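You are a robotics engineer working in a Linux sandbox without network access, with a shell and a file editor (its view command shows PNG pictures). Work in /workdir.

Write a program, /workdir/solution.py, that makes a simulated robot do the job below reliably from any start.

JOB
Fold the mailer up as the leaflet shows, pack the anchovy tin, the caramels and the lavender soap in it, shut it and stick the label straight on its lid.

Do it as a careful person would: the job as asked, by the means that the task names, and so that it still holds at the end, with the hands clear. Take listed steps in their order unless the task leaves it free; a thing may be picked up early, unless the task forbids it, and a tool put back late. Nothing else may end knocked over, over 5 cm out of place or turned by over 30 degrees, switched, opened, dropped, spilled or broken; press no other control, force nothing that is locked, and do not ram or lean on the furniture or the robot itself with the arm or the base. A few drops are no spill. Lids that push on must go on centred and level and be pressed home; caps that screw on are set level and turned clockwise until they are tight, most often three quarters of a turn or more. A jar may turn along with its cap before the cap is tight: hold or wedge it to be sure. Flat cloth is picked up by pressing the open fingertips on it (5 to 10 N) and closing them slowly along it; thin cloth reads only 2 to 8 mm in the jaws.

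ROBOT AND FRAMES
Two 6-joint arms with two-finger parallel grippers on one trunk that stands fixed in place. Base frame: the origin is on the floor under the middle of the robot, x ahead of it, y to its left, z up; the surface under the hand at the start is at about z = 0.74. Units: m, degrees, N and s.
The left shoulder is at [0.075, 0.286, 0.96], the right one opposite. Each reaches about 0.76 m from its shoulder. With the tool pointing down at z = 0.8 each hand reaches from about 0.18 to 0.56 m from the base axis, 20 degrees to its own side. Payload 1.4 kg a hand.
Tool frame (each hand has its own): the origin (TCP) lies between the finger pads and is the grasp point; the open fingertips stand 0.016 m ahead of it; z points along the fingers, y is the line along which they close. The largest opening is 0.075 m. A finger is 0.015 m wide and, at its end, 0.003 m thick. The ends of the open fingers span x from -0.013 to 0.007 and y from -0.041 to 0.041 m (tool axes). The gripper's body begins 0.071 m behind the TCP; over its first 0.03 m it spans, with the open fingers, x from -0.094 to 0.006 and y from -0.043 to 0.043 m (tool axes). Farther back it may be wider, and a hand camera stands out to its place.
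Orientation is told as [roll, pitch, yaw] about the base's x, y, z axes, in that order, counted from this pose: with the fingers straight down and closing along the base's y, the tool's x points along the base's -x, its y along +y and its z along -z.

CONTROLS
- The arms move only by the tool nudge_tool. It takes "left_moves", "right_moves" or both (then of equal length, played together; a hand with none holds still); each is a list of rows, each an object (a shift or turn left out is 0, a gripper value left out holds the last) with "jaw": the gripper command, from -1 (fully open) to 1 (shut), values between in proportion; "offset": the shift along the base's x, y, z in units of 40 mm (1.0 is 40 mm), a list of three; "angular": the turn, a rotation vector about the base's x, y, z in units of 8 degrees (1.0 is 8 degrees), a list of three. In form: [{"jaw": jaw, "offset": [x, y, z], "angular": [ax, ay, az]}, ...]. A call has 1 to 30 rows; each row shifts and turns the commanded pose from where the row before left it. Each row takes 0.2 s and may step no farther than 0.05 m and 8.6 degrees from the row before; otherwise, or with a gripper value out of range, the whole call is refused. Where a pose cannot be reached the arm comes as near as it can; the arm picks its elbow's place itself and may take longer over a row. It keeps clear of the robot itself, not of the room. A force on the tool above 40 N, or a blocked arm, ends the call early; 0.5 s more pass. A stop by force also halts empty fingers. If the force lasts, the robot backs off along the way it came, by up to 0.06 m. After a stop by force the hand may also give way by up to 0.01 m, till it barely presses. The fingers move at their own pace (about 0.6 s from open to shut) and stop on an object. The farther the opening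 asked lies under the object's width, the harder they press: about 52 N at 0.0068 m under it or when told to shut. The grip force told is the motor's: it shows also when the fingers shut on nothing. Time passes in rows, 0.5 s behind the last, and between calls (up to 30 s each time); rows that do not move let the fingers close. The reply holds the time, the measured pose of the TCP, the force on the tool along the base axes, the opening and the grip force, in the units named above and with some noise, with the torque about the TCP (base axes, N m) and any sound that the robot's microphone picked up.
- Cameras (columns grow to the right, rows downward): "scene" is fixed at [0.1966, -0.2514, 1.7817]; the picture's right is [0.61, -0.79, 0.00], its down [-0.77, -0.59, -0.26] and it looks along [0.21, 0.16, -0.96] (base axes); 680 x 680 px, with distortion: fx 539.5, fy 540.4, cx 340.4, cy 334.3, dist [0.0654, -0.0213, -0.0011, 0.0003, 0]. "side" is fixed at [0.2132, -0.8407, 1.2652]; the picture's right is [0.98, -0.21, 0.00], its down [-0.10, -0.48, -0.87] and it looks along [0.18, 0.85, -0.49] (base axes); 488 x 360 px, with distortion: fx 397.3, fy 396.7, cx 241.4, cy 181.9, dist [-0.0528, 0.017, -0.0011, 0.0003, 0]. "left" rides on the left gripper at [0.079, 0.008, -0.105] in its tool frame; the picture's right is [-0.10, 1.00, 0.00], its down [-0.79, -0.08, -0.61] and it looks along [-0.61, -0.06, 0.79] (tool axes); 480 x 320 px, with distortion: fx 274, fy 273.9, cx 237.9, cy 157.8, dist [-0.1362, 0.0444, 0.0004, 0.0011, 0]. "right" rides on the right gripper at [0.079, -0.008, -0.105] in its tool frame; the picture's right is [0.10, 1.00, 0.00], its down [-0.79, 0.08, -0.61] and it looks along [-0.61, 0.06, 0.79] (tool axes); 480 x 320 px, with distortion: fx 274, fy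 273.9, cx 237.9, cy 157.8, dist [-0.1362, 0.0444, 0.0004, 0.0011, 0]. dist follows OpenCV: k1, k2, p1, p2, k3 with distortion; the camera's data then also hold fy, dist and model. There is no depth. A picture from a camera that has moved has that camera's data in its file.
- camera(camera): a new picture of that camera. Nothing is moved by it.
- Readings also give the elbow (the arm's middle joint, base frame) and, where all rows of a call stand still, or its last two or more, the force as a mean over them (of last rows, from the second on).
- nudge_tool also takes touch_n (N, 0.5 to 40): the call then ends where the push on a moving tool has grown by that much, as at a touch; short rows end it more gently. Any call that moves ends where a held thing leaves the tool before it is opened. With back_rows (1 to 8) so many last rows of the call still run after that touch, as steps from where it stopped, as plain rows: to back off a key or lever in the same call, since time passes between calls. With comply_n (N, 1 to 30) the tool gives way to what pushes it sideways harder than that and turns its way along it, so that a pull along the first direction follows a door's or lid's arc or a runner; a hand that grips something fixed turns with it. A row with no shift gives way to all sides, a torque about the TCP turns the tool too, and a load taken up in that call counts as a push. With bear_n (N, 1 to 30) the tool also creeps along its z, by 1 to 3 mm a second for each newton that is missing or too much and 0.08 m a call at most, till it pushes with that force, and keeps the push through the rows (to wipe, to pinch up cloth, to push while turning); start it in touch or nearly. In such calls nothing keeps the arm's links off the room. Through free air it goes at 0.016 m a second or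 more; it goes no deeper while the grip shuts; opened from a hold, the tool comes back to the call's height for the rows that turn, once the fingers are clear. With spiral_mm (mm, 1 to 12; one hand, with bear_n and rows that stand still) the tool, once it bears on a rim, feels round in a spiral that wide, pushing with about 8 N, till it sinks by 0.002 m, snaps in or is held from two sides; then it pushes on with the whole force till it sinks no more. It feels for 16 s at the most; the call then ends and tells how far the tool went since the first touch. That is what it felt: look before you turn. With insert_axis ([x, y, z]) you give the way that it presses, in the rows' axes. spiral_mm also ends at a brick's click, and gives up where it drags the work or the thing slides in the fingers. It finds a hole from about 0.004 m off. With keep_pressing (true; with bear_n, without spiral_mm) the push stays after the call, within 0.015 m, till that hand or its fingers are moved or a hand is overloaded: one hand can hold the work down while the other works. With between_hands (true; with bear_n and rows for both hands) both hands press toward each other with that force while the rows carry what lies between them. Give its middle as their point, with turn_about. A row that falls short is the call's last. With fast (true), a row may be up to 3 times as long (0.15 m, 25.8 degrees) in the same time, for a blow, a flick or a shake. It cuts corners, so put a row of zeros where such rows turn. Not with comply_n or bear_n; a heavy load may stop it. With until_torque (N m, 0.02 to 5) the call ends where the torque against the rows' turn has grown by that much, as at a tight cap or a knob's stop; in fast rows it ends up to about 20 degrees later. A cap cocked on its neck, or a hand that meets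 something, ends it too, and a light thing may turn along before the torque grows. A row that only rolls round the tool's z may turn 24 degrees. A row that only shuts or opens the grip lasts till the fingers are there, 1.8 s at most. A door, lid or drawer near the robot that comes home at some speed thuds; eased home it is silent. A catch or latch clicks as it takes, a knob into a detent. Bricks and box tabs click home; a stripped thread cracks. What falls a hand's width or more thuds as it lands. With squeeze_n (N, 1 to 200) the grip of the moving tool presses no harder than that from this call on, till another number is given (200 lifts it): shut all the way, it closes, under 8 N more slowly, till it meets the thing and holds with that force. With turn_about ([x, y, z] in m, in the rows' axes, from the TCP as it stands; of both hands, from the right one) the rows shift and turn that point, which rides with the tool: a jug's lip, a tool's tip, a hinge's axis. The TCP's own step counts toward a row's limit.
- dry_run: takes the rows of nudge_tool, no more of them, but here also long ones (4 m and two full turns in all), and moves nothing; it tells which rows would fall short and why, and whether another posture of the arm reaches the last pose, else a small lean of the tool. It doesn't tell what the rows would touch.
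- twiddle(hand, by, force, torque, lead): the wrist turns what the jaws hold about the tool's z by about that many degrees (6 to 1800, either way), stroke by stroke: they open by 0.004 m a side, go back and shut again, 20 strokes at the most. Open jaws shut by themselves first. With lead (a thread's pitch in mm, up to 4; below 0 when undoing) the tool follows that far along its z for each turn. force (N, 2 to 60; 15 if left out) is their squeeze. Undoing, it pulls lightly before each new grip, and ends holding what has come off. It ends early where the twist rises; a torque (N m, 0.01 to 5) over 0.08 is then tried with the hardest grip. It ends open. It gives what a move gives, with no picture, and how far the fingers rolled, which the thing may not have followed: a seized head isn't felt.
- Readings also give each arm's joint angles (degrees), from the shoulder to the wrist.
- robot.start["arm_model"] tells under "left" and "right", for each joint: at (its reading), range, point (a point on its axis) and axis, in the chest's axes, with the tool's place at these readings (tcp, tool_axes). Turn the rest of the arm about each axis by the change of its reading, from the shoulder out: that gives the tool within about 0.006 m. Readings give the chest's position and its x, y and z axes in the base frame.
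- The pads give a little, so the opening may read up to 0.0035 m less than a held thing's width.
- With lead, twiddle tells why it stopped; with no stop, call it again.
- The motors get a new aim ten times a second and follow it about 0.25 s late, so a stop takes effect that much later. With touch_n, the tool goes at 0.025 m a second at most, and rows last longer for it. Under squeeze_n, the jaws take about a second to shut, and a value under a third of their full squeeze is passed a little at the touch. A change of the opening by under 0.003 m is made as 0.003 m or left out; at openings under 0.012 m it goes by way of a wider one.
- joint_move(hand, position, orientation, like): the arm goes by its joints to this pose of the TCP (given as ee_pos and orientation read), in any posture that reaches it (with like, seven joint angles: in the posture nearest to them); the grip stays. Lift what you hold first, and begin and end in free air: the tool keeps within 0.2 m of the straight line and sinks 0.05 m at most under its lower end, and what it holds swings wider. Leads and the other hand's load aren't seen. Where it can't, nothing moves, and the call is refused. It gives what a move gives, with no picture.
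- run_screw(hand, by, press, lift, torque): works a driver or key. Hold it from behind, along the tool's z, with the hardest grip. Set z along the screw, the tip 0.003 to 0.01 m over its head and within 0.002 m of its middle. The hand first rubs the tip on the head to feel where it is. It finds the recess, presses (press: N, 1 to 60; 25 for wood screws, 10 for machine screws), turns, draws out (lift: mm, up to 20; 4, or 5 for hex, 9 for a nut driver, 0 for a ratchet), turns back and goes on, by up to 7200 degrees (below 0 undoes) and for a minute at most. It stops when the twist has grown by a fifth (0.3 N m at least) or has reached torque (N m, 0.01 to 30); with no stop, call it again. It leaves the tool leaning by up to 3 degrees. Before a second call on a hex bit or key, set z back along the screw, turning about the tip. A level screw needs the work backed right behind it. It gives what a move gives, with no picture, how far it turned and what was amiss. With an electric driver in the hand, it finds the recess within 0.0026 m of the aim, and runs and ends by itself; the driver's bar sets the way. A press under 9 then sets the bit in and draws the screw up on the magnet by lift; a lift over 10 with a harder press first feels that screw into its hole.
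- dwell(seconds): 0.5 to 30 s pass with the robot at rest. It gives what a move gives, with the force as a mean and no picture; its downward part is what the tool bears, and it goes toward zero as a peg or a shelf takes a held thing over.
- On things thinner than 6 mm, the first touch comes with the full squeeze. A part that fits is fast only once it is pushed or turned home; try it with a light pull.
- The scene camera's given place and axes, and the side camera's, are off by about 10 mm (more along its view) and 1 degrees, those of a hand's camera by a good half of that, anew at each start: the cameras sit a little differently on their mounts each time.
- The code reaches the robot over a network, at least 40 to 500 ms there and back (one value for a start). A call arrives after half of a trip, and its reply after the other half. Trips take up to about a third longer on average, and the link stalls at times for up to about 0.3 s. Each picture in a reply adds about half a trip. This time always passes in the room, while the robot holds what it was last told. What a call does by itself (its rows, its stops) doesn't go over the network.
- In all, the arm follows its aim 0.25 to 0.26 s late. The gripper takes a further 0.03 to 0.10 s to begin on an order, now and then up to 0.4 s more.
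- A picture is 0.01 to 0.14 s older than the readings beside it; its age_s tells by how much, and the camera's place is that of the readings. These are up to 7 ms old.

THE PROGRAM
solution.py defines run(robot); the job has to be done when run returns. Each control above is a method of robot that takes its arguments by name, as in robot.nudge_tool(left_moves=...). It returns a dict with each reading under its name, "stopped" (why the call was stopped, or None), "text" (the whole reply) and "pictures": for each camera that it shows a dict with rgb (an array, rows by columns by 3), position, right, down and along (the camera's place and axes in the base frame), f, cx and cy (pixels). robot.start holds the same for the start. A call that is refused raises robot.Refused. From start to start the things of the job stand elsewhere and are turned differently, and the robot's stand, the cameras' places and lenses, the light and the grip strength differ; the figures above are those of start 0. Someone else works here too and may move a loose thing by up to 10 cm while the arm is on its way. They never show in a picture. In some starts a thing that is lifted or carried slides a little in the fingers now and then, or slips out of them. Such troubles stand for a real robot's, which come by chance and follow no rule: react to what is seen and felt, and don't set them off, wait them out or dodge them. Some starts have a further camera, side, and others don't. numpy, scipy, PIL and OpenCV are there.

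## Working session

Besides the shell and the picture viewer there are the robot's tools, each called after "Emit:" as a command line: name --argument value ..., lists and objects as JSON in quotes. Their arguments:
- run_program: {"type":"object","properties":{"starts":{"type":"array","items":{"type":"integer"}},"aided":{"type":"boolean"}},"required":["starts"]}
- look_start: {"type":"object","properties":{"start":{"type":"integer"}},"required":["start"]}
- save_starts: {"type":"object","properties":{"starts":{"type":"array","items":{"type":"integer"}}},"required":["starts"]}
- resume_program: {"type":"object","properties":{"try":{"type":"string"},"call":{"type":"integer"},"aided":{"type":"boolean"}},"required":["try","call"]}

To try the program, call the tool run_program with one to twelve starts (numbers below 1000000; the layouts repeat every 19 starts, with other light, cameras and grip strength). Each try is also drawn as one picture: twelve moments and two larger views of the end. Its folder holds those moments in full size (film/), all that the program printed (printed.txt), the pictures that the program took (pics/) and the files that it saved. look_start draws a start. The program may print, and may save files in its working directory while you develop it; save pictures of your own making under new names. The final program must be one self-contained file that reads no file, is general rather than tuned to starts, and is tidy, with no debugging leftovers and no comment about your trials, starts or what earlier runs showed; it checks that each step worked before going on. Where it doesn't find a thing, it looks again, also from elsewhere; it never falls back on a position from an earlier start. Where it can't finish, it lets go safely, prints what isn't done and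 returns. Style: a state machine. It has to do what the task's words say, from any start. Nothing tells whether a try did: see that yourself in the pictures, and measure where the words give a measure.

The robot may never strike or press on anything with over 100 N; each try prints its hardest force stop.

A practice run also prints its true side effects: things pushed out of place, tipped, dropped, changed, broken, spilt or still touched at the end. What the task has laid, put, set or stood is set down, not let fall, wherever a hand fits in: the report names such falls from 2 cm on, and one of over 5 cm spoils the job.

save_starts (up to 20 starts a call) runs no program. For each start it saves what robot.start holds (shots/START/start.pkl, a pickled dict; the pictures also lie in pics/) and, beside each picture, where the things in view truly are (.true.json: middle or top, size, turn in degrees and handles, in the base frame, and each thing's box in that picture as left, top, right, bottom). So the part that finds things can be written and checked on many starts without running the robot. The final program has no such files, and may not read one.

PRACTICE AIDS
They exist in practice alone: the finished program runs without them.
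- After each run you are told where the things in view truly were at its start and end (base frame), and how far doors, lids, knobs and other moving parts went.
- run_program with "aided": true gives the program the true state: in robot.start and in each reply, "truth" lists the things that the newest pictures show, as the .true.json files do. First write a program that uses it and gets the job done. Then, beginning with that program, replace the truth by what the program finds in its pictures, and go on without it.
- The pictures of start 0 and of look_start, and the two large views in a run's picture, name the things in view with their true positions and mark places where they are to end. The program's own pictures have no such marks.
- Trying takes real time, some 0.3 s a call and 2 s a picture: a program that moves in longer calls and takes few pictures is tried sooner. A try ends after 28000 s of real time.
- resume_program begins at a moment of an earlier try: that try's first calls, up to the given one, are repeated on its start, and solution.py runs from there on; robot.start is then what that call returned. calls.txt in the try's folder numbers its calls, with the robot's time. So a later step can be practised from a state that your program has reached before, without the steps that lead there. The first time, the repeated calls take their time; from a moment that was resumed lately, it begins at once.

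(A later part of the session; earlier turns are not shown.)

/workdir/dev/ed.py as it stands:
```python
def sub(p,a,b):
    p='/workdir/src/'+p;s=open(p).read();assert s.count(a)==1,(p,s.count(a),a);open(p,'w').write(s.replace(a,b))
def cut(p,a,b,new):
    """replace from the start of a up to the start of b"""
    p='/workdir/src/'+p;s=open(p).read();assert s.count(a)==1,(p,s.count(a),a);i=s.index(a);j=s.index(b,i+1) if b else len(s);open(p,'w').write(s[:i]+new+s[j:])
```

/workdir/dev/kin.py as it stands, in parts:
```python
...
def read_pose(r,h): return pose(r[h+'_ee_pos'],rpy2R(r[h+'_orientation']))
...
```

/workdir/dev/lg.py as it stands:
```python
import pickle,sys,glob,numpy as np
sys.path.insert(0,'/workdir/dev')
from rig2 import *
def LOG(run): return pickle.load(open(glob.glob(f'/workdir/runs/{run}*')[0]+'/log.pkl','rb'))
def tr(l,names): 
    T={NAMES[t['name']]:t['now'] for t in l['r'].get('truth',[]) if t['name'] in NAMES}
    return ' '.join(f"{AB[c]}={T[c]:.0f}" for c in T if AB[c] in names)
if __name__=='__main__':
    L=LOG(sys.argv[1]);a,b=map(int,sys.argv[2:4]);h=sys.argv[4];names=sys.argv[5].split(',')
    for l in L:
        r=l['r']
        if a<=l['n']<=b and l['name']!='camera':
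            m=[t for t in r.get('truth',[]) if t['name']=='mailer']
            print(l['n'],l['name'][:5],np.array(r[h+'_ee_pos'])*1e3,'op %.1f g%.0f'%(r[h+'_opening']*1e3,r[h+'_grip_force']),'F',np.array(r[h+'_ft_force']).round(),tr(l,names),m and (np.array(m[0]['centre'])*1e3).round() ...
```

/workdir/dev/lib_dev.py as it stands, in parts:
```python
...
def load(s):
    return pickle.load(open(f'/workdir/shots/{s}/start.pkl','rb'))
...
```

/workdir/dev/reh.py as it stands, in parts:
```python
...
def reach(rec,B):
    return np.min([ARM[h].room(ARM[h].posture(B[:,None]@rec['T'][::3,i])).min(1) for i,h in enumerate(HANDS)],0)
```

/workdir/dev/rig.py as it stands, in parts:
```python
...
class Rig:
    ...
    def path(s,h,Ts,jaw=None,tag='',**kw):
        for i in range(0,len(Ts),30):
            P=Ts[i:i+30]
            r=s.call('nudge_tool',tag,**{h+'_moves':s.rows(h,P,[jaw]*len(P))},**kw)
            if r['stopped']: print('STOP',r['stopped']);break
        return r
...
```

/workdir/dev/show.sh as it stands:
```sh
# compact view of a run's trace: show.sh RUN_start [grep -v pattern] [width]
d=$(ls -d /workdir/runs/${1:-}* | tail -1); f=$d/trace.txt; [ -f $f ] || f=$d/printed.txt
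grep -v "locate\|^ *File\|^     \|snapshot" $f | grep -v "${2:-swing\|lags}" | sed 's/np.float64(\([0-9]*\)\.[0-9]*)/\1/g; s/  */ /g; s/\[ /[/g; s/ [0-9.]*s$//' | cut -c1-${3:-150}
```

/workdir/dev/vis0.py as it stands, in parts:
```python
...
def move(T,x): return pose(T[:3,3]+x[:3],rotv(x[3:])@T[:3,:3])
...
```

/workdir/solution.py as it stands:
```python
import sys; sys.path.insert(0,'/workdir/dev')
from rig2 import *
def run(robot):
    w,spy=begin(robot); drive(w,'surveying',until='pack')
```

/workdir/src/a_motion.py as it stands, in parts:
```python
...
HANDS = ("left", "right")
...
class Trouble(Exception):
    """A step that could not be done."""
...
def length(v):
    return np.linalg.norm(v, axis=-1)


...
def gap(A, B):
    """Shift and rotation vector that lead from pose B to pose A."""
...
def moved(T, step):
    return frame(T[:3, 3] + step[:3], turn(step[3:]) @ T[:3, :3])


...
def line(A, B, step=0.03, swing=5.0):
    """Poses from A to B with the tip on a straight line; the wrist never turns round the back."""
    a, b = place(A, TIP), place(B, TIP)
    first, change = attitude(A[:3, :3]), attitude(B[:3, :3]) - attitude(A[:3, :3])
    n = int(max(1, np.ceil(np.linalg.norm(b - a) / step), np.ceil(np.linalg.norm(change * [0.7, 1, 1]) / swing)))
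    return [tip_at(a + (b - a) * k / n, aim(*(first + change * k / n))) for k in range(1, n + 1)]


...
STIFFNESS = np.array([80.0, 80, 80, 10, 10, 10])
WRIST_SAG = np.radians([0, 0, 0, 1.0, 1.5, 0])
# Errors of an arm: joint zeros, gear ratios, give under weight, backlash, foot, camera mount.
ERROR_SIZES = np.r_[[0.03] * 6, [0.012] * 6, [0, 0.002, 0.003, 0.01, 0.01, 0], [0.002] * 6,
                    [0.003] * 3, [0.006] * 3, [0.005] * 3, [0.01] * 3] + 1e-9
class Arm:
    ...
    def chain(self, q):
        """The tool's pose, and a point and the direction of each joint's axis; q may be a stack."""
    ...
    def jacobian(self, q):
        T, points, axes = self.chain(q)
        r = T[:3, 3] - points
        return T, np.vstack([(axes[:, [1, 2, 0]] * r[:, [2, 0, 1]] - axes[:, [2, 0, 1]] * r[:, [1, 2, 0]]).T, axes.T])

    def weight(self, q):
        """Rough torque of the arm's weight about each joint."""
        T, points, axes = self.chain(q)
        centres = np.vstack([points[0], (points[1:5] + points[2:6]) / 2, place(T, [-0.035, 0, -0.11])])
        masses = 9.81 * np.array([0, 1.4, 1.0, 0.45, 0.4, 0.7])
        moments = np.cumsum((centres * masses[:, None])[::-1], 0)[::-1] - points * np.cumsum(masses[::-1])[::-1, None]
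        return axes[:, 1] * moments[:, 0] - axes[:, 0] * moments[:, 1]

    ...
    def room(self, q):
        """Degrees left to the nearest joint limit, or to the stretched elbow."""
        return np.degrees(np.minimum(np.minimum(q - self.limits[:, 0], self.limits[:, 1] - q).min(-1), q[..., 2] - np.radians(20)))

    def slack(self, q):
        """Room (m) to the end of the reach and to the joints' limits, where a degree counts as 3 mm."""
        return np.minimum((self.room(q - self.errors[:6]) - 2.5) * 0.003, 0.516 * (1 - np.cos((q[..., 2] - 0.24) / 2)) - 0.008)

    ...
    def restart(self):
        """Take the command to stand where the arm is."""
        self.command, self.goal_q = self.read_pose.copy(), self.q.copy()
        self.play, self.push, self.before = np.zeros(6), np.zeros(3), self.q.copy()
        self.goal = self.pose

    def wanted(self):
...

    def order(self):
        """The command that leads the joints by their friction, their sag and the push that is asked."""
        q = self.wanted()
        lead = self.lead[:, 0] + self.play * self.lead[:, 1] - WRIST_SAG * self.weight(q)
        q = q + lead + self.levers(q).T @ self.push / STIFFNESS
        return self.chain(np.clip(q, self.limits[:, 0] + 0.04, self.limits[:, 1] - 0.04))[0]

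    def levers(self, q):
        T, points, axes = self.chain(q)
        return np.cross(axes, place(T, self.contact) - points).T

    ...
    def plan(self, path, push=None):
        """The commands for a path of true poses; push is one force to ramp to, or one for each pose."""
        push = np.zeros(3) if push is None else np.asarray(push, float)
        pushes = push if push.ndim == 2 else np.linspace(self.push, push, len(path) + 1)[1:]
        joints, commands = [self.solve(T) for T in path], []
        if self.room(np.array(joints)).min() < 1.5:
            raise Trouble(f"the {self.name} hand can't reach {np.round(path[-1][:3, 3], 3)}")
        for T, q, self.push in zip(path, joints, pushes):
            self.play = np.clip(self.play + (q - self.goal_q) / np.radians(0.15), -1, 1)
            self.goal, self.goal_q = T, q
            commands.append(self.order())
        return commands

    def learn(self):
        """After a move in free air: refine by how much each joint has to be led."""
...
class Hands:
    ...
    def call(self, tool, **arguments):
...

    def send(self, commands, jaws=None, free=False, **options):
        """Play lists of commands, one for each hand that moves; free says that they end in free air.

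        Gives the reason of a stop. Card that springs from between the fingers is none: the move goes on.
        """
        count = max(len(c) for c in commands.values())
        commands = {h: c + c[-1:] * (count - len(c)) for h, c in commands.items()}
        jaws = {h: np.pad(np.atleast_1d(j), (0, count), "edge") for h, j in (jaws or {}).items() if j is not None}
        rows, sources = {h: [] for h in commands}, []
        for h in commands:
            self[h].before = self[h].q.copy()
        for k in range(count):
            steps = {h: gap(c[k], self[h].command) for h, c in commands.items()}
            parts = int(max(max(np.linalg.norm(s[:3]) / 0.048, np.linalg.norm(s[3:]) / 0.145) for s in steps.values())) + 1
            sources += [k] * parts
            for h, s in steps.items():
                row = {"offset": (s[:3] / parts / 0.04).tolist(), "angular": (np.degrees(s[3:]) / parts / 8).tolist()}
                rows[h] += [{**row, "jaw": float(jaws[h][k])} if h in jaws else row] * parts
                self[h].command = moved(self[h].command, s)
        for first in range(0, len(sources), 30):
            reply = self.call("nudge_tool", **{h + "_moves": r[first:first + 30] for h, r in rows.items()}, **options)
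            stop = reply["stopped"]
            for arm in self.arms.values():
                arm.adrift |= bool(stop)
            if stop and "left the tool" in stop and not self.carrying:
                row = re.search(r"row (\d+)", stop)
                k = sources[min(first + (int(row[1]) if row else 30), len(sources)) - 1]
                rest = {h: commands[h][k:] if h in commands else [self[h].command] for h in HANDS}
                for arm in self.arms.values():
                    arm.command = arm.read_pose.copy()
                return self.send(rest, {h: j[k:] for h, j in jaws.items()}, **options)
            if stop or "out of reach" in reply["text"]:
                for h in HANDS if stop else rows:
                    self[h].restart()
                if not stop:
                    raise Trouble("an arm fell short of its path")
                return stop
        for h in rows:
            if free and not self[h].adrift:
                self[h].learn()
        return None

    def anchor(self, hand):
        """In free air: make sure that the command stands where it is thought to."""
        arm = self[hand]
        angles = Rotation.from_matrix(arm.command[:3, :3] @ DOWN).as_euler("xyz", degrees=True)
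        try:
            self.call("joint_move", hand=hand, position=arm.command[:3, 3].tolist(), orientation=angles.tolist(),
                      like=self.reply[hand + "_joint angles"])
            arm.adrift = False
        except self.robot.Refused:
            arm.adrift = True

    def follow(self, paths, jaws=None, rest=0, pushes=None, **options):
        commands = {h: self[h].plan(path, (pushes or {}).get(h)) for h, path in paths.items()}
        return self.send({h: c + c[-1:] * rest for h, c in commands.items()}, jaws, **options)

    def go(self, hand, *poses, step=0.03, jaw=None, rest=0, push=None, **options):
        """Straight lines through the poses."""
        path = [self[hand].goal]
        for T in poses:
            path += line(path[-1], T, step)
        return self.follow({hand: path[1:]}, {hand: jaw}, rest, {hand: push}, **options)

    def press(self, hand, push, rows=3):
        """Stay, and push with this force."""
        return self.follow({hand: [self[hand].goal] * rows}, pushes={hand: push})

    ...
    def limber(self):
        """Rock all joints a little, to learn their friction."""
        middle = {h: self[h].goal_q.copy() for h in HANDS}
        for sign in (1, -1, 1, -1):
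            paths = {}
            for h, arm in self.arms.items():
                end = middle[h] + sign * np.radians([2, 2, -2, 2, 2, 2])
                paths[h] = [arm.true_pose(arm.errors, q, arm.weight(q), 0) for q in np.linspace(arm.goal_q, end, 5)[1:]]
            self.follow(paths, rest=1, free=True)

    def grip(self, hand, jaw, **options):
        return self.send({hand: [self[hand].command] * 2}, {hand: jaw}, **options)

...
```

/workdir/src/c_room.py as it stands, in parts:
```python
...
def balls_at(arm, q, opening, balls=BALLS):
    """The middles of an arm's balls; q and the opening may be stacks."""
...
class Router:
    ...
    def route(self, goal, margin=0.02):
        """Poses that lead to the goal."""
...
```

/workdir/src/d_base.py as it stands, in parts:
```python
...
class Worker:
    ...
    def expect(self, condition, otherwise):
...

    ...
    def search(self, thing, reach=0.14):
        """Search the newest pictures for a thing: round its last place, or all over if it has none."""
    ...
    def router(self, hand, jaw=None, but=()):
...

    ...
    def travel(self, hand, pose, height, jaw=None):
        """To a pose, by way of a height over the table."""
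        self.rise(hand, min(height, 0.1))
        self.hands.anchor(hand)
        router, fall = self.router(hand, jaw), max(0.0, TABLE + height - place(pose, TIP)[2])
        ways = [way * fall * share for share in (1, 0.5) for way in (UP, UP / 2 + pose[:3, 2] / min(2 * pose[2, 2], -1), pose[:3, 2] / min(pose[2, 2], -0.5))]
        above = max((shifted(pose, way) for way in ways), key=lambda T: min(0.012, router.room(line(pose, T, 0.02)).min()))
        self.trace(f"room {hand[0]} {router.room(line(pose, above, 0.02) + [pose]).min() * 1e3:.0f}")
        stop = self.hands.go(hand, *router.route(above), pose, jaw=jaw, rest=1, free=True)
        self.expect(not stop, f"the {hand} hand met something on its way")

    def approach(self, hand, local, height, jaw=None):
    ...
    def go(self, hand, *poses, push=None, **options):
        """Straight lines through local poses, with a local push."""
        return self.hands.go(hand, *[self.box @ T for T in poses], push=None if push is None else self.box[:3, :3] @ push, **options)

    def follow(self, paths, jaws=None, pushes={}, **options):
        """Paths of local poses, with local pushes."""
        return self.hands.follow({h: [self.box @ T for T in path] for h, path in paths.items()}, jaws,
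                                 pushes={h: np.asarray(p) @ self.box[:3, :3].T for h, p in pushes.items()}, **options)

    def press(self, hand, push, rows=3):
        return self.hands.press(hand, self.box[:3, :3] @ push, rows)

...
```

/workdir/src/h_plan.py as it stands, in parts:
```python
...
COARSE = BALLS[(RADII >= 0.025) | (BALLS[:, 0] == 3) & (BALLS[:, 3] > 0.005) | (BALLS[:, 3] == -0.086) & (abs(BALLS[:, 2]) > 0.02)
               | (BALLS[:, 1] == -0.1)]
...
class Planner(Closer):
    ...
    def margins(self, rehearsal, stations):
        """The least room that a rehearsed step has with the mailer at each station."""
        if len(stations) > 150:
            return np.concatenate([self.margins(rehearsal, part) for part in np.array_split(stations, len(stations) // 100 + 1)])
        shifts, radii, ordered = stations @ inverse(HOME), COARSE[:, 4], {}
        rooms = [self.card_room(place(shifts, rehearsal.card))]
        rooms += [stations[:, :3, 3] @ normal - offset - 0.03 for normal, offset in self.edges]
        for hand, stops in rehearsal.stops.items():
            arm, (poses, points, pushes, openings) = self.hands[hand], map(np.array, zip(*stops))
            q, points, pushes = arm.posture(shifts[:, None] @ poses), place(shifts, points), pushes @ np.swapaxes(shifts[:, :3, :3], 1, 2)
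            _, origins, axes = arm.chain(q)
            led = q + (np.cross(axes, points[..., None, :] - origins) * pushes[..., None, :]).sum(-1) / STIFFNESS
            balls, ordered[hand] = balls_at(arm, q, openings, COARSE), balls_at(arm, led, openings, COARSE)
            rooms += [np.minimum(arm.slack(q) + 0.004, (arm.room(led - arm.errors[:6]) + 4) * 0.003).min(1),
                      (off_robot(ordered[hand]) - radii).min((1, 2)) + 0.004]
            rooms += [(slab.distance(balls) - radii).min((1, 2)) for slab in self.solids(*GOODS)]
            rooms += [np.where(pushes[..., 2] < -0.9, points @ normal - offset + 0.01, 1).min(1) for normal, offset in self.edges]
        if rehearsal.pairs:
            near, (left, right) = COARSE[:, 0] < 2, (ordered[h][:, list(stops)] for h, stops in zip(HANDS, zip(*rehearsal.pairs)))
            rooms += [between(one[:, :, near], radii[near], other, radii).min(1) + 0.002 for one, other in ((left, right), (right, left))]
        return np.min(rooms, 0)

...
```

```bash
cd /workdir/dev; python - <<'E'
from lg import *
for run in ('075_start5','075_start2'):
    L=LOG(run)
    for l in L:
        t=l['r']['text']
        if 'out of reach' in t or l['r'].get('stopped'):
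            print(run,l['n'],l['name'],[len(v) for k,v in l['kw'].items() if k.endswith('moves')],[x[:260] for x in t.split('\n') if 'reach' in x or 'stop' in x])
print(L[300]['r']['text'][:900])
E
python lg.py 075_start2 715 760 right RO,RT,RI | cut -c1-150
```

```text
075_start5 506 nudge_tool [6] ['stops so far: 1', 'stopped in row 6 (left hand): the arm was blocked (hand on something outside); the commanded pose is now the measured one']
075_start5 686 nudge_tool [6] ['stops so far: 2', 'stopped in row 6 (right hand): the arm was blocked (hand on something outside); the commanded pose is now the measured one']
075_start5 768 nudge_tool [6] ['stops so far: 3', 'stopped in row 6 (right hand): the arm was blocked (hand on something outside); the commanded pose is now the measured one']
075_start5 931 nudge_tool [2] ["left hand out of reach, approached as far as the arm can: row 1 (row 1: the arm can't take that pose from this posture; short by 0.0 m and 4.0 degrees)", 'stops so far: 3']
075_start2 742 nudge_tool [3] ["right hand out of reach, approached as far as the arm can: row 1 (row 1: the arm would meet the robot's body; short by 0.004 m and 1.0 degrees)"]
075_start2 743 nudge_tool [2] ['stops so far: 1, the hardest at 85 N', 'stopped in row 1 (right hand): the force on the tool passed its limit at 85 N (the readings are from after the stop); the commanded pose is now the measured one']
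clock: 441.4
left_ee_pos: [0.3156, 0.3129, 0.9199]
left_orientation: [-9.0, -16.9, -25.2]
left_ft_force: [3.5, 1.0, -0.5]
left_wrist_torque: [-0.07, -0.02, 0.05]
left_opening: 0.0
left_grip_force: 39.3
left_joint angles: [-8.4, -2.6, 0.0, 120.3, 53.1, 73.1, -33.6]
left_elbow: [0.0681, 0.3009, 1.2239]
right_ee_pos: [0.3882, -0.0946, 0.7517]
right_orientation: [31.4, 11.0, -17.8]
right_ft_force: [-4.7, -3.7, 28.6]
right_wrist_torque: [-0.05, -0.29, -0.01]
right_opening: 0.0
right_grip_force: 37.4
right_joint angles: [15.4, 44.7, 0.0, 108.6, 16.6, 58.4, 39.2]
right_elbow: [0.2579, -0.2451, 1.1482]
chest position: [-0.0003, -0.0, 0.96]
chest axes: [[1.0, 0.0, 0.0004], [0.0, 1.0, 0.0], [-0.0004, 0.0, 1.0]]
715 nudge [ 310.5 -260.5  916.2] op 30.4 g0 F [-3.  1. -2.] RI=18 [379.  -3. 741.] 
716 nudge [ 310.6 -260.5  916.3] op 30.4 g0 F [-2.  0. -3.] RI=18 [379.  -3. 741.] 
717 nudge [ 310.9 -260.4  916.2] op 30.4 g0 F [-2. -0. -3.] RI=18 [379.  -4. 741.] 
718 joint [ 311.  -260.5  916.2] op 30.4 g0 F [-2.  0. -2.] RI=18 [379.  -4. 741.] 
719 nudge [ 345.8 -239.4  808.7] op 74.7 g0 F [-0.  1.  3.] RI=18 RT=2 [379.  -4. 741.] 
722 nudge [ 350.2 -200.4  791.3] op 74.7 g0 F [-0. -1.  3.] RI=18 RT=3 RO=44 [379.  -4. 741.] 
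723 nudge [ 352.8 -179.   801.8] op 55.4 g0 F [ 4. -1. -3.] RI=18 RT=3 RO=54 [379.  -4. 741.] 
724 nudge [ 357.3 -150.   813.7] op 55.4 g0 F [-0. -1. -4.] RT=3 RI=18 RO=74 [379.  -4. 741.] 
725 nudge [ 358.  -120.4  814.7] op 55.2 g0 F [-5. -5.  4.] RT=9 RI=25 RO=90 [379.  -4. 742.] 
726 nudge [ 358.4 -113.2  811.3] op 52.2 g0 F [-5. -6.  5.] RT=20 RO=90 RI=35 [379.  -4. 741.] 
727 nudge [ 359.3 -106.2  807.1] op 49.3 g0 F [-5. -6.  6.] RT=43 RO=90 RI=36 [379.  -4. 741.] 
728 nudge [363.7 -93.3 802. ] op 38.1 g2 F [-4. -3.  7.] RT=66 RO=90 RI=41 [379.  -3. 741.] 
729 nudge [364.5 -86.  796.1] op 35.7 g2 F [-3. -4.  4.] RT=70 RI=63 RO=90 [379.  -3. 741.] 
730 nudge [364.6 -83.6 788.1] op 33.4 g1 F [-3. -4.  4.] RI=76 RO=90 RT=70 [379.  -3. 741.] 
731 nudge [363.8 -85.4 783.6] op 27.5 g1 F [-4. -5.  3.] RI=85 RO=90 RT=71 [379.  -3. 741.] 
732 nudge [364.7 -93.9 784.8] op 8.3 g50 F [-0.  1. -5.] RI=111 RO=90 RT=69 [379.  -3. 742.] 
733 nudge [364.7 -93.7 785.6] op 18.6 g1 F [-0.  0. -5.] RI=107 RO=90 RT=66 [379.  -3. 742.] 
734 nudge [364.7 -93.6 785.8] op 18.6 g0 F [-1.  1. -4.] RI=107 RO=90 RT=66 [379.  -3. 742.] 
735 nudge [365.2 -94.8 786.2] op 8.8 g21 F [-0. -0. -0.] RI=112 RO=90 RT=68 [379.  -3. 742.] 
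736 nudge [364.2 -94.7 785.5] op 8.8 g21 F [2. 2. 0.] RI=112 RO=90 RT=68 [379.  -3. 742.] 
737 nudge [362.8 -95.1 783. ] op 8.8 g22 F [ 1.  1. 14.] RI=112 RO=90 RT=68 [379.  -3. 741.] 
738 nudge [360.8 -96.1 781.1] op 8.8 g22 F [-1.  2. 19.] RI=112 RO=90 RT=68 [379.  -3. 741.] 
739 nudge [359.5 -96.6 780.1] op 8.8 g22 F [-2. -1. 24.] RI=112 RO=90 RT=68 [379.  -3. 741.] 
740 nudge [357.3 -97.8 774.8] op 9.0 g23 F [-1.  0. 26.] RI=112 RO=90 RT=68 [379.  -3. 741.] 
741 nudge [356.5 -97.8 769.4] op 9.1 g24 F [-0. -0. 28.] RI=112 RO=90 RT=68 [379.  -3. 741.] 
742 nudge [356.8 -98.1 767.7] op 9.0 g23 F [-1.  1. 27.] RO=90 RI=111 RT=69 [379.  -3. 741.] ['right hand out of reach, approached as far as the arm c
743 nudge [353.6 -99.8 761.6] op 21.0 g0 F [-1. -1.  6.] RO=90 RI=112 RT=68 [378.  -4. 741.] ['stopped in row 1 (right hand): the force on the tool pa
744 nudge [ 349.2 -104.1  803.8] op 21.1 g1 F [ 0. -1. -4.] RO=89 RI=107 RT=61 [373. -23. 762.] 
745 nudge [ 347.6 -105.4  803.9] op 21.1 g0 F [-0.  0. -4.] RO=89 RI=108 RT=61 [373. -25. 761.] 
746 nudge [ 347.4 -105.6  804.1] op 21.1 g2 F [-0.  1. -4.] RO=89 RI=108 RT=61 [372. -24. 765.] 
747 nudge [ 347.5 -105.5  804.3] op 21.1 g1 F [ 0.  2. -4.] RO=89 RI=108 RT=61 [372. -24. 765.] 
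748 joint [ 347.6 -105.5  804.4] op 21.1 g1 F [ 0.  0. -4.] RO=89 RI=108 RT=61 [372. -24. 765.] 
749 nudge [ 348.1 -105.1  805.2] op 21.1 g0 F [ 1.  0. -3.] RO=89 RI=107 RT=61 [372. -23. 766.] 
750 nudge [ 350.1 -104.1  851.6] op 21.1 g1 F [-1.  0. -4.] RO=89 RI=108 RT=60 [368. -24. 799.] 
751 joint [ 350.5 -105.3  854.3] op 21.1 g1 F [-1. -0. -3.] RO=89 RI=107 RT=60 [367. -24. 801.] 
752 nudge [ 310.2 -259.3  913.4] op 21.3 g2 F [ 0. -0. -4.] RO=89 RI=108 RT=60 [ 268. -177.  872.] 
757 joint [ 311.3 -259.3  915.4] op 21.3 g2 F [ 0.  1. -4.] RO=89 RI=108 RT=60 [ 269. -177.  874.] 
758 nudge [ 311.6 -259.2  915.6] op 21.3 g1 F [ 0.  1. -3.] RO=89 RI=108 RT=60 [ 269. -177.  874.] 
759 joint [ 311.6 -259.4  915.7] op 21.3 g2 F [ 1.  1. -2.] RO=89 RI=108 RT=60 [ 269. -178.  874.] 
760 nudge [ 294.1 -513.   988.6] op 74.6 g0 F [-6.  4. -3.] RT=38 RO=52 RI=66 [ 221. -204.  800.] 
```

```bash
cd /workdir/dev; for s in 075_start5 075_start2; do echo $s; bash show.sh $s "swing\|lags" 130 | grep -A14 "rolled .122" | grep "rolled\|pinched"; done; python lg.py 075_start5 596 617 right RO,RT,RI | cut -c1-120
```

```text
075_start5
 [640] rolled [122, 85, 161, 46] 0.055 r [-7.3 -138.7 65.3] miss [-0.7 -2.8 0.2] felt [-0.7 -0.1 0.2]
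 [641] rolled [92, 85, 131, 46] 0.055 r [-6. -107.4 71.1] miss [-2. -4.1 -5.6] felt [-0.8 0.5 -0.5]
 [642] rolled [84, 81, 121, 44] 0.052 r [-6.1 -100.7 66.2] miss [-1.9 -1.8 -3.7] felt [-0.3 2.2 -3.3]
 [643] rolled [77, 75, 113, 42] 0.0492 r [-5.8 -95.9 60.3] miss [-2.2 0.9 -1.8] felt [0.5 3. -5.4]
 [644] rolled [70, 59, 102, 36] 0.0392 r [-4.5 -86.1 49.9] miss [-3.5 0.1 -2.4] felt [-0. 0.8 -5.1]
 [645] rolled [65, 43, 101, 33] 0.0364 r [-3.9 -81.9 41.8] miss [-4.1 -1.1 -3.8] felt [-0.8 -0.3 -3.2]
 [646] rolled [66, 31, 101, 27] 0.0346 r [-4.4 -83. 31.2] miss [-3.6 -0.5 -2.2] felt [-0.5 -0. -3.2]
 [647] rolled [73, 24, 101, 23] 0.026 r [-4.5 -86.4 27.9] miss [-3.5 -0.6 -4.4] felt [-0.1 0.3 -3.3]
 [648] pinched 0.0084 r [-4.3 -92.7 28.8] miss [-3.7 -2.3 2.2] felt [-1.1 -0.5 1.1]
 [651] pinched 0.0092 r [-6.8 -93.5 30.1] miss [-1.2 -1.5 0.9] felt [-0.1 -0. -0.4]
 [911] rolled [122, 85, 161, 46] 0.0552 l [-6.6 140.5 65. ] miss [-1.4 1. 0.5] felt [-0.2 -1.1 -0.6]
 [912] rolled [92, 85, 131, 46] 0.0552 l [-7.9 109.7 67.2] miss [-0.1 1.8 -1.7] felt [-0.3 -1.5 -1.4]
 [913] rolled [84, 81, 121, 44] 0.052 l [-8.2 101.5 63.5] miss [0.2 1. -1. ] felt [0.1 -2.3 -2.9]
 [914] rolled [77, 75, 113, 42] 0.0492 l [-7.9 97.5 59.3] miss [-0.1 -2.5 -0.8] felt [1.2 -4.2 -6.7]
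 [915] rolled [70, 59, 102, 36] 0.04 l [-5.5 86.8 50. ] miss [-2.5 -0.8 -2.5] felt [0.7 -1.7 -6.1]
 [916] rolled [65, 43, 101, 33] 0.0372 l [-3.5 80.6 42.1] miss [-4.5 2.4 -4.1] felt [-0. -0.1 -4.6]
 [917] rolled [66, 31, 101, 27] 0.0342 l [-3.5 82.3 30.6] miss [-4.5 1.2 -1.6] felt [-0.9 0.4 -2.5]
 [918] rolled [73, 24, 101, 23] 0.0276 l [-3.7 85. 27.7] miss [-4.3 2. -4.2] felt [-0.3 0. -2.8]
 [919] pinched 0.0176 l [-2.8 89.4 31.6] miss [-5.2 5.6 -0.6] felt [-0.9 1. 1.5]
 [922] pinched 0.0174 l [-2.5 90.8 32.3] miss [-5.5 4.2 -1.3] felt [-0.8 0.6 0.8]
075_start2
 [724] rolled [122, 85, 161, 46] 0.0554 r [-6.6 -139.1 66.2] miss [-1.4 -2.4 -0.7] felt [-0.7 -0.2 0.5]
 [725] rolled [92, 85, 131, 46] 0.0552 r [-7.8 -110.2 67.2] miss [-0.2 -1.3 -1.7] felt [-0. 2. -1.6]
 [726] rolled [84, 81, 121, 44] 0.0522 r [-7.8 -103.3 63.6] miss [-0.2 0.8 -1.1] felt [0.7 4. -4.2]
 [727] rolled [77, 75, 113, 42] 0.0493 r [-7.2 -96.8 58.8] miss [-0.8 1.8 -0.3] felt [1.1 4.2 -6.3]
 [728] rolled [70, 59, 102, 36] 0.0381 r [-3.7 -85.2 52.2] miss [-4.3 -0.8 -4.7] felt [1.1 2.4 -7.2]
 [729] rolled [65, 43, 101, 33] 0.0357 r [-3. -82.7 42.2] miss [-5. -0.3 -4.2] felt [0.3 1.1 -6.4]
 [730] rolled [66, 31, 101, 27] 0.0334 r [-2.5 -83.1 33. ] miss [-5.5 -0.4 -4. ] felt [-0.3 0.6 -4.8]
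 [731] rolled [73, 24, 101, 23] 0.0275 r [-3. -86.1 28.1] miss [-5. -0.9 -4.6] felt [-0.3 0.3 -3.4]
 [732] pinched 0.0083 r [-2.6 -94.4 28.4] miss [-5.4 -0.6 2.6] felt [-1.5 -0.1 0.9]
 [735] pinched 0.0088 r [-2. -95.2 29.7] miss [-6. 0.2 1.3] felt [-1. 0.4 -0.2]
596 nudge [401.5 -51.5 806.7] op 75.0 g0 F [-0. -5. -2.] RI=42 RT=16 RO=-0 [411. 115. 741.] 
597 dwell [404.2 -33.3 811.2] op 75.0 g0 F [-0. -3. -2.] RI=52 RT=14 RO=8 [411. 115. 741.] 
598 nudge [409.1 -34.8 803.9] op 75.0 g0 F [-2. -1.  3.] RI=54 RT=13 RO=7 [411. 115. 741.] 
599 nudge [410.3 -81.  792.3] op 75.0 g0 F [ 5.  4. -2.] RI=28 RT=4 RO=1 [411. 115. 741.] 
603 nudge [ 421.5 -106.2  773.5] op 50.0 g0 F [-1.  1.  3.] RI=28 RT=3 RO=-0 [411. 115. 741.] 
604 nudge [419.5 -73.  776.1] op 50.0 g0 F [-5. -4.  3.] RI=34 RT=5 RO=1 [411. 115. 741.] 
605 nudge [420.6 -70.9 783.3] op 50.0 g1 F [ 5.  2. -4.] RI=34 RT=6 RO=4 [411. 115. 741.] 
606 nudge [419.9 -67.1 794.3] op 50.0 g0 F [ 5.  2. -4.] RI=34 RT=6 RO=8 [411. 115. 741.] 
607 nudge [419.  -65.7 802.9] op 50.0 g0 F [ 6.  3. -4.] RI=35 RT=6 RO=11 [411. 115. 741.] 
608 nudge [408.7 -76.9 796.4] op 14.6 g1 F [ 6. -1. -3.] RI=41 RT=9 RO=8 [411. 115. 741.] 
609 nudge [408.2 -51.  834.7] op 2.4 g21 F [-4. -8.  2.] RI=28 RT=6 RO=40 [412. 116. 741.] 
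610 nudge [409.3   5.7 862.1] op 2.6 g22 F [-6. -9.  1.] RI=16 RT=1 RO=79 [412. 116. 741.] 
611 dwell [409.3   5.3 862.1] op 2.4 g22 F [-5. -9.  0.] RI=16 RT=1 RO=79 [412. 116. 741.] 
612 nudge [408.7 -61.2 826.9] op 2.4 g22 F [4. 2. 2.] RI=32 RT=4 RO=33 [412. 116. 741.] 
613 nudge [413.3 -51.9 830.6] op 29.6 g0 F [ 5.  2. -2.] RI=28 RT=4 RO=34 [412. 116. 741.] 
614 nudge [397.8 -65.7 875.4] op 29.6 g0 F [5. 4. 0.] RI=28 RT=4 [412. 116. 741.] 
615 nudge [395.6 -66.7 874.1] op 29.6 g0 F [5. 3. 0.] RI=28 RT=4 [412. 116. 741.] 
616 nudge [395.5 -66.8 874.1] op 29.6 g0 F [ 4.  4. -1.] RI=28 RT=4 [412. 116. 741.] 
617 nudge [395.4 -67.  874. ] op 29.6 g0 F [ 6.  4. -1.] RI=28 RT=4 RO=37 [412. 116. 741.] 
```

```bash
cd /workdir/dev; python - <<'E'
from lg import *
for run,ns,h in (('075_start5',(929,930,931),'left'),('075_start2',(740,741,742),'right')):
    L={l['n']:l for l in LOG(run)}
    for n in ns:
        l=L[n];rows=l['kw'][h+'_moves']
        print(n,round(l['r']['clock']-L[n-1]['r']['clock'],2),len(rows),np.round([r['offset'] for r in rows],2).tolist(),np.round(np.sum([r['angular'] for r in rows],0)*8,1),l['r'][h+'_joint angles'])
    print([x for x in l['r']['text'].split('\n') if not x.startswith(('left_','right_','chest'))])
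st=pickle.load(open('/workdir/shots/0/start.pkl','rb'));print(np.array(st['arm_model']['left']['range']).tolist())
import glob
c=0
for f in sorted(glob.glob('/workdir/runs/0[0-6]*/printed.txt')):
    for l in open(f):
        if 'out of reach' in l and c<8: print(f[14:17],l[:330].strip());c+=1;break
E
ls -la --time-style=full-iso /workdir/runs/07[0-5]_start5/{solution.py,printed.txt} | awk '{print $7,$9}'; for r in 070 071 072 073 074; do head -c 300 /workdir/runs/${r}_start5/calls.txt | head -2; tail -1 /workdir/runs/${r}_start5/calls.txt; tail -1 /workdir/runs/${r}_start5/solution.py;  grep END /workdir/runs/${r}_start5/printed.txt | cut -c1-40; done
```

```text
929 1.8 3 [[-0.14, 0.1, -0.11], [-0.14, 0.1, -0.11], [0.0, 0.0, 0.0]] [ 1.4  2.1 -0. ] [39.7, 47.0, 0.0, 90.8, 21.9, 101.9, 34.3]
930 1.7 5 [[0.81, -0.6, 0.6], [0.81, -0.6, 0.6], [0.81, -0.6, 0.6], [0.0, 0.0, 0.0], [0.0, 0.0, 0.0]] [-14.  -20.4   0.6] [39.6, 45.7, 0.0, 91.0, 20.5, 102.2, 34.3]
931 2.5 2 [[0.0, 0.0, 0.0], [0.0, 0.0, 0.0]] [0. 0. 0.] [39.6, 45.5, 0.0, 91.0, 20.7, 102.1, 34.4]
['clock: 1410.7', "left hand out of reach, approached as far as the arm can: row 1 (row 1: the arm can't take that pose from this posture; short by 0.0 m and 4.0 degrees)", "left joints allow a turn about the tool's z of: [160.0, -80.0]", 'stops so far: 3']
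740 1.3 3 [[-0.11, -0.07, -0.09], [-0.11, -0.07, -0.09], [0.0, 0.0, 0.0]] [-0.9  1.8 -0. ] [38.0, 27.2, 0.0, 122.2, 12.2, 106.8, 35.2]
741 1.2 3 [[-0.11, -0.07, -0.09], [-0.11, -0.07, -0.08], [0.0, 0.0, 0.0]] [-0.9  1.8 -0. ] [38.1, 28.2, 0.0, 122.3, 11.5, 106.9, 35.3]
742 0.9 3 [[-0.12, -0.07, -0.08], [-0.12, -0.07, -0.08], [0.0, 0.0, 0.0]] [-0.9  1.8 -0.1] [38.1, 28.4, 0.0, 122.4, 11.0, 106.9, 35.3]
['clock: 1095.2', "right hand out of reach, approached as far as the arm can: row 1 (row 1: the arm would meet the robot's body; short by 0.004 m and 1.0 degrees)", "right joints allow a turn about the tool's z of: [80.0, -160.0]"]
[[-148.0, 173.0], [-88.0, 118.0], [0.0, 0.0], [2.0, 175.0], [-88.0, 88.0], [2.0, 178.0], [-118.0, 118.0]]
012 [37] >> right hand out of reach, approached as far as the arm can: row 3 (row 3: the arm would meet the robot's body; short by 0.005 m and 0.0 degrees)
018 [33] >> left hand out of reach, approached as far as the arm can: row 3 (row 3: the arm would meet the other arm; short by 0.02 m and 2.0 degrees)
022 [103] >> left hand out of reach, approached as far as the arm can: row 3 (row 3: the arm would meet the other arm; short by 0.004 m and 0.0 degrees)
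026 [49] >> right hand out of reach, approached as far as the arm can: row 1 (row 1: the arm would meet the other arm; short by 0.004 m and 1.0 degrees)
027 [82] >> right hand out of reach, approached as far as the arm can: row 3 (row 3: the arm would meet the other arm; short by 0.007 m and 2.0 degrees)
029 [51] >> right hand out of reach, approached as far as the arm can: row 1 (row 1: the arm would meet the other arm; short by 0.004 m and 0.0 degrees)
045 [403] >> left hand out of reach, approached as far as the arm can: row 2 (row 2: the arm would meet the other arm; short by 0.013 m and 5.0 degrees)
051 [519] >> right hand out of reach, approached as far as the arm can: row 1 (row 1: joint 6 at its end (1 is at the shoulder); short by 0.007 m and 2.0 degrees)
07:39:16.789682895 /workdir/runs/070_start5/printed.txt
07:37:55.915147198 /workdir/runs/070_start5/solution.py
08:09:14.169748588 /workdir/runs/071_start5/printed.txt
08:03:00.888513345 /workdir/runs/071_start5/solution.py
08:14:13.757759538 /workdir/runs/072_start5/printed.txt
08:13:17.070186218 /workdir/runs/072_start5/solution.py
08:15:11.209030004 /workdir/runs/073_start5/printed.txt
08:15:10.893715883 /workdir/runs/073_start5/solution.py
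08:44:54.729826824 /workdir/runs/074_start5/printed.txt
08:26:53.245611590 /workdir/runs/074_start5/solution.py
09:33:18.781932964 /workdir/runs/075_start5/printed.txt
08:59:01.631432179 /workdir/runs/075_start5/solution.py
1 1.7 s nudge_tool
2 3.6 s nudge_tool
64 101.3 s joint_move
    drive(w,most=4)
END working 64  | 387 -59 741 y-12 t0
1 1.7 s nudge_tool
2 3.6 s nudge_tool
233 337.9 s nudge_tool
    drive(w,most=4)
END working 233 BW=10 FW=4 | 412 141 751
1 1.7 s nudge_tool
2 3.6 s nudge_tool
228 133.6 s dry_run
    print(out[0][2][:700]);pickle.dump(out,open('probe.pkl','wb'))
1 1.7 s nudge_tool
2 3.6 s nudge_tool
288 266.6 s dry_run
    pickle.dump(out,open('probe.pkl','wb'))
1 1.7 s nudge_tool
2 3.6 s nudge_tool
520 812.4 s camera
    drive(w,most=8)
END checking 520 BW=83? FW=40 LFE=-4 LLW
```

```bash
cd /workdir/dev; python - <<'E'
from ed import *
cut('a_motion.py','    def order(self):','    def levers(self, q):','''    def order(self):
        """The command that leads the joints by their friction, their sag and the push that is asked."""
        q = self.wanted()
        lead = self.lead[:, 0] + self.play * self.lead[:, 1] - WRIST_SAG * self.weight(q)
        give = self.levers(q).T @ self.push / STIFFNESS
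        give *= min(1.0, GREATEST_LEAD / (length(self.jacobian(q)[1][:3] @ give) + 1e-9))
        return self.chain(np.clip(q + lead + give, self.limits[:, 0] + 0.04, self.limits[:, 1] - 0.04))[0]

''')
sub('a_motion.py','WRIST_SAG = np.radians([0, 0, 0, 1.0, 1.5, 0])\n','WRIST_SAG = np.radians([0, 0, 0, 1.0, 1.5, 0])\nGREATEST_LEAD = 0.135  # an arm that trails its command by much more counts as blocked\n')
cut('a_motion.py','    def send(self, commands','    def anchor(self, hand):','''    def send(self, commands, jaws=None, free=False, **options):
        """Play lists of commands, one for each hand that moves; free says that they end in free air."""
        count = max(len(c) for c in commands.values())
        commands = {h: [self[h].command] + c + c[-1:] * (count - len(c)) for h, c in commands.items()}
        jaws = {h: np.pad(np.atleast_1d(j), (0, count), "edge") for h, j in (jaws or {}).items() if j is not None}
        rows = []
        for k in range(count):
            steps = {h: gap(c[k + 1], c[k]) for h, c in commands.items()}
            parts = int(max(max(length(s[:3]) / 0.048, length(s[3:]) / 0.145) for s in steps.values())) + 1
            rows += [{h: (s / parts, {"jaw": float(jaws[h][k])} if h in jaws else {}) for h, s in steps.items()}] * parts
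        for h in commands:
            self[h].before = self[h].q.copy()
        while rows:
            played = self.play(rows[:30], **options)
            if played is None:
                if max(length(gap(c[-1], self[h].command) * [1, 1, 1, 0.2, 0.2, 0.2]) for h, c in commands.items()) > 0.04:
                    raise Trouble("an arm fell short of its path")
                break
            rows = rows[played:]
        for h in commands:
            if free and not self[h].adrift:
                self[h].learn()

    def play(self, rows, **options):
        """Play rows, each a step and a jaw for the hands that move. Gives how many are done, or None if one fell short.

        Card that springs from between the fingers stops the arms; they then take up their commands again.
        """
        reply = self.call("nudge_tool", **{h + "_moves": [{"offset": (row[h][0][:3] / 0.04).tolist(), **row[h][1],
                                                           "angular": (np.degrees(row[h][0][3:]) / 8).tolist()} for row in rows]
                                           for h in rows[0]}, **options)
        stop = reply["stopped"]
        short = re.search(r"(\\w+) hand out of reach.*?row (\\d+).*?short by ([\\d.]+) m", reply["text"])
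        last = re.search(r"row (\\d+)", stop or "")
        played = int(last[1] if last else short[2] if short else len(rows))
        for h in rows[0]:
            for k, row in enumerate(rows[:played], 1):
                lost = float(short[3]) if short and short[1] == h and k == played else 0.0
                self[h].command = moved(self[h].command, row[h][0] * max(0.0, 1 - lost / (length(row[h][0][:3]) + 1e-9)))
        for h, arm in self.arms.items():
            arm.adrift |= bool(stop or short and h in rows[0])
        if stop and (self.carrying or "left the tool" not in stop):
            for arm in self.arms.values():
                arm.restart()
            raise Trouble(stop)
        if stop:
            commands = {h: [arm.command] for h, arm in self.arms.items()}
            for arm in self.arms.values():
                arm.command = arm.read_pose.copy()
            self.send(commands)
        return None if short and not stop else played

    def ease(self, hand):
        """Take the lead out of the command: the hand stays where it is, and pushes no more."""
        arm, command = self[hand], self[hand].command
        arm.restart()
        arm.command = command
        self.send({hand: line(command, arm.order(), 0.015) + [arm.order()] * 2})

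''')
sub('a_motion.py','''        return self.send({h: c + c[-1:] * rest''','''        self.send({h: c + c[-1:] * rest''')
sub('a_motion.py','''        return self.follow({hand: path[1:]}''','''        self.follow({hand: path[1:]}''')
sub('a_motion.py','''        return self.follow({hand: [self[hand].goal] * rows}''','''        self.follow({hand: [self[hand].goal] * rows}''')
sub('a_motion.py','''        return self.send({hand: [self[hand].command] * 2}''','''        self.send({hand: [self[hand].command] * 2}''')
sub('a_motion.py','''        middle = {h: self[h].goal_q.copy() for h in HANDS}
''','''        middle = {h: np.clip(arm.goal_q, arm.limits[:, 0] + 0.12, arm.limits[:, 1] - 0.12) for h, arm in self.arms.items()}
''')
sub('a_motion.py','''        if self.room(np.array(joints)).min() < 1.5:''','''        if self.room(np.array(joints)).min() < min(1.5, self.room(self.goal_q) - 0.5):''')
sub('d_base.py','''        stop = self.hands.go(hand, *router.route(above), pose, jaw=jaw, rest=1, free=True)
        self.expect(not stop, f"the {hand} hand met something on its way")
''','''        self.hands.go(hand, *router.route(above), pose, jaw=jaw, rest=1, free=True)
''')
sub('d_base.py','''        return self.hands.go(hand, *[self.box''','''        self.hands.go(hand, *[self.box''')
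sub('d_base.py','''        return self.hands.follow({h: [self.box @ T for T in path] for h, path in paths.items()}, jaws,
                                 pushes=''','''        self.hands.follow({h: [self.box @ T for T in path] for h, path in paths.items()}, jaws,
                          pushes=''')
sub('d_base.py','''        return self.hands.press(hand, self.box''','''        self.hands.press(hand, self.box''')
sub('h_plan.py','''            balls, ordered[hand] = balls_at(arm, q, openings, COARSE), balls_at(arm, led, openings, COARSE)
            rooms += [np.minimum(arm.slack(q) + 0.004, (arm.room(led - arm.errors[:6]) + 4) * 0.003).min(1),''','''            balls, ordered[hand] = balls_at(arm, q, openings, COARSE), balls_at(arm, led, openings, COARSE)
            rooms += [np.minimum(arm.slack(q) + 0.004, (arm.room(led) + 4) * 0.003).min(1),''')
sub('h_plan.py','''            led = q + (np.cross(axes''','''            led = q - arm.errors[:6] + (np.cross(axes''')
E
grep -n "left the tool" -r /workdir/runs/07*/printed.txt /workdir/runs/06*/printed.txt | cut -c1-260 | head -5; python - <<'E'
import pickle,numpy as np
for s in range(19):
    st=pickle.load(open(f'/workdir/shots/{s}/start.pkl','rb'));print(s,st['left_joint angles'],st['right_joint angles'])
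E
```

```text
/workdir/runs/064_start5/printed.txt:19:   [728] STOPPED stopped in row 4 (right hand): the held thing left the tool; the commanded pose is now the measured one
/workdir/runs/064_start5/printed.txt:21:   [730] STOPPED stopped in row 4 (right hand): the held thing left the tool; the commanded pose is now the measured one
0 [43.2, 16.0, 0.0, 79.2, 84.8, 89.7, 42.6] [19.4, 18.3, 0.0, 89.4, 72.2, 89.3, 19.0]
1 [-13.0, -2.3, 0.0, 100.6, 81.4, 90.5, -13.4] [52.7, 33.1, 0.0, 67.6, 79.2, 89.3, 51.6]
2 [14.4, 10.9, 0.0, 98.6, 70.4, 90.6, 13.8] [35.9, 23.8, 0.0, 81.6, 74.3, 89.2, 35.0]
3 [40.6, 9.4, 0.0, 87.4, 82.7, 89.5, 39.7] [28.2, 11.1, 0.0, 84.4, 84.5, 89.3, 27.3]
4 [25.8, 6.7, 0.0, 93.8, 79.4, 90.4, 25.1] [45.9, 19.8, 0.0, 87.2, 72.8, 90.1, 44.9]
5 [44.9, 17.9, 0.0, 89.3, 72.1, 90.7, 44.0] [25.4, 6.4, 0.0, 93.5, 80.1, 89.4, 25.0]
6 [-49.3, 22.3, 0.0, 83.9, 73.2, 90.5, -48.5] [-20.5, 7.3, 0.0, 103.7, 70.0, 90.4, -19.7]
7 [26.8, 9.0, 0.0, 85.9, 85.1, 90.2, 26.2] [-26.0, 24.2, 0.0, 81.1, 74.0, 90.8, -25.4]
8 [6.0, 13.8, 0.0, 95.2, 71.0, 90.9, 5.6] [46.4, 20.9, 0.0, 80.9, 78.3, 90.2, 45.3]
9 [39.3, 7.1, 0.0, 88.5, 84.1, 89.2, 38.4] [-36.8, 23.3, 0.0, 82.2, 73.7, 90.0, -36.2]
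10 [-12.6, 11.9, 0.0, 97.4, 70.5, 90.7, -13.9] [-14.9, 7.5, 0.0, 103.1, 70.5, 90.1, -14.1]
11 [-45.1, 2.1, 0.0, 95.5, 81.5, 90.1, -44.1] [-21.5, 6.8, 0.0, 96.2, 77.0, 90.4, -20.8]
12 [23.3, 2.8, 0.0, 95.6, 81.5, 90.6, 22.8] [41.6, 11.8, 0.0, 84.2, 83.9, 90.4, 40.7]
13 [12.4, 8.5, 0.0, 101.6, 69.6, 90.6, 11.9] [-17.7, 7.0, 0.0, 97.7, 76.4, 90.2, -17.1]
14 [-42.0, 23.6, 0.0, 82.1, 73.6, 90.6, -41.0] [33.8, 20.2, 0.0, 86.7, 73.0, 89.1, 33.0]
15 [32.0, 17.1, 0.0, 82.4, 80.3, 89.2, 31.3] [-35.5, 5.5, 0.0, 97.7, 76.9, 90.1, -34.8]
16 [3.5, 12.9, 0.0, 96.3, 70.6, 90.2, 3.2] [-20.4, 6.9, 0.0, 97.0, 77.2, 90.7, -19.4]
17 [35.1, 22.5, 0.0, 83.5, 73.7, 89.4, 34.3] [20.6, 19.8, 0.0, 87.2, 72.6, 89.3, 20.0]
18 [-44.1, 4.7, 0.0, 98.2, 78.0, 90.9, -43.2] [45.2, 18.6, 0.0, 78.9, 82.2, 90.1, 43.9]
```

```bash
cd /workdir; grep -n "GREATEST_LEAD\|def play\|def ease\|np.clip(arm.goal_q" src/a_motion.py; grep -n "led = \|arm.room(led" src/h_plan.py; grep -n "stop" src/d_base.py src/e_fold.py src/f_pack.py src/g_lid.py src/h_plan.py src/z_job.py | grep -v "stops\|for last, stop\|stop\[" | head
```

```text
135:GREATEST_LEAD = 0.135  # an arm that trails its command by much more counts as blocked
273:        give *= min(1.0, GREATEST_LEAD / (length(self.jacobian(q)[1][:3] @ give) + 1e-9))
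369:    def play(self, rows, **options):
398:    def ease(self, hand):
442:        middle = {h: np.clip(arm.goal_q, arm.limits[:, 0] + 0.12, arm.limits[:, 1] - 0.12) for h, arm in self.arms.items()}
110:            led = q - arm.errors[:6] + (np.cross(axes, points[..., None, :] - origins) * pushes[..., None, :]).sum(-1) / STIFFNESS
112:            rooms += [np.minimum(arm.slack(q) + 0.004, (arm.room(led) + 4) * 0.003).min(1),
src/e_fold.py:339:        # For each stop: the place of each fingertip outward and up (mm), and the push outward and up (N).
src/e_fold.py:344:        def station(stop):
src/e_fold.py:358:            poses, jaws, pushes = zip(*[station(k) for k in np.linspace(last, stop, 5)[1:]])
src/g_lid.py:44:                marks = np.linspace(last, stop, 7)[1:]
src/g_lid.py:47:                self.trace(f"bent {stop}", "right")
src/g_lid.py:69:        # For each stop: the angles of the lid and the flap; how far (mm) from their crease the one tip lies on the
src/g_lid.py:76:        def station(stop):
src/g_lid.py:87:            poses, jaws, pushes = zip(*[station(k) for k in np.linspace(last, stop, 5)[1:]])
src/h_plan.py:147:                     for stop in np.linspace(a, b, int(np.ceil(length((b - a) * [1, 1, 0.0035]) / 0.02)) + 1)[1:]]
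```

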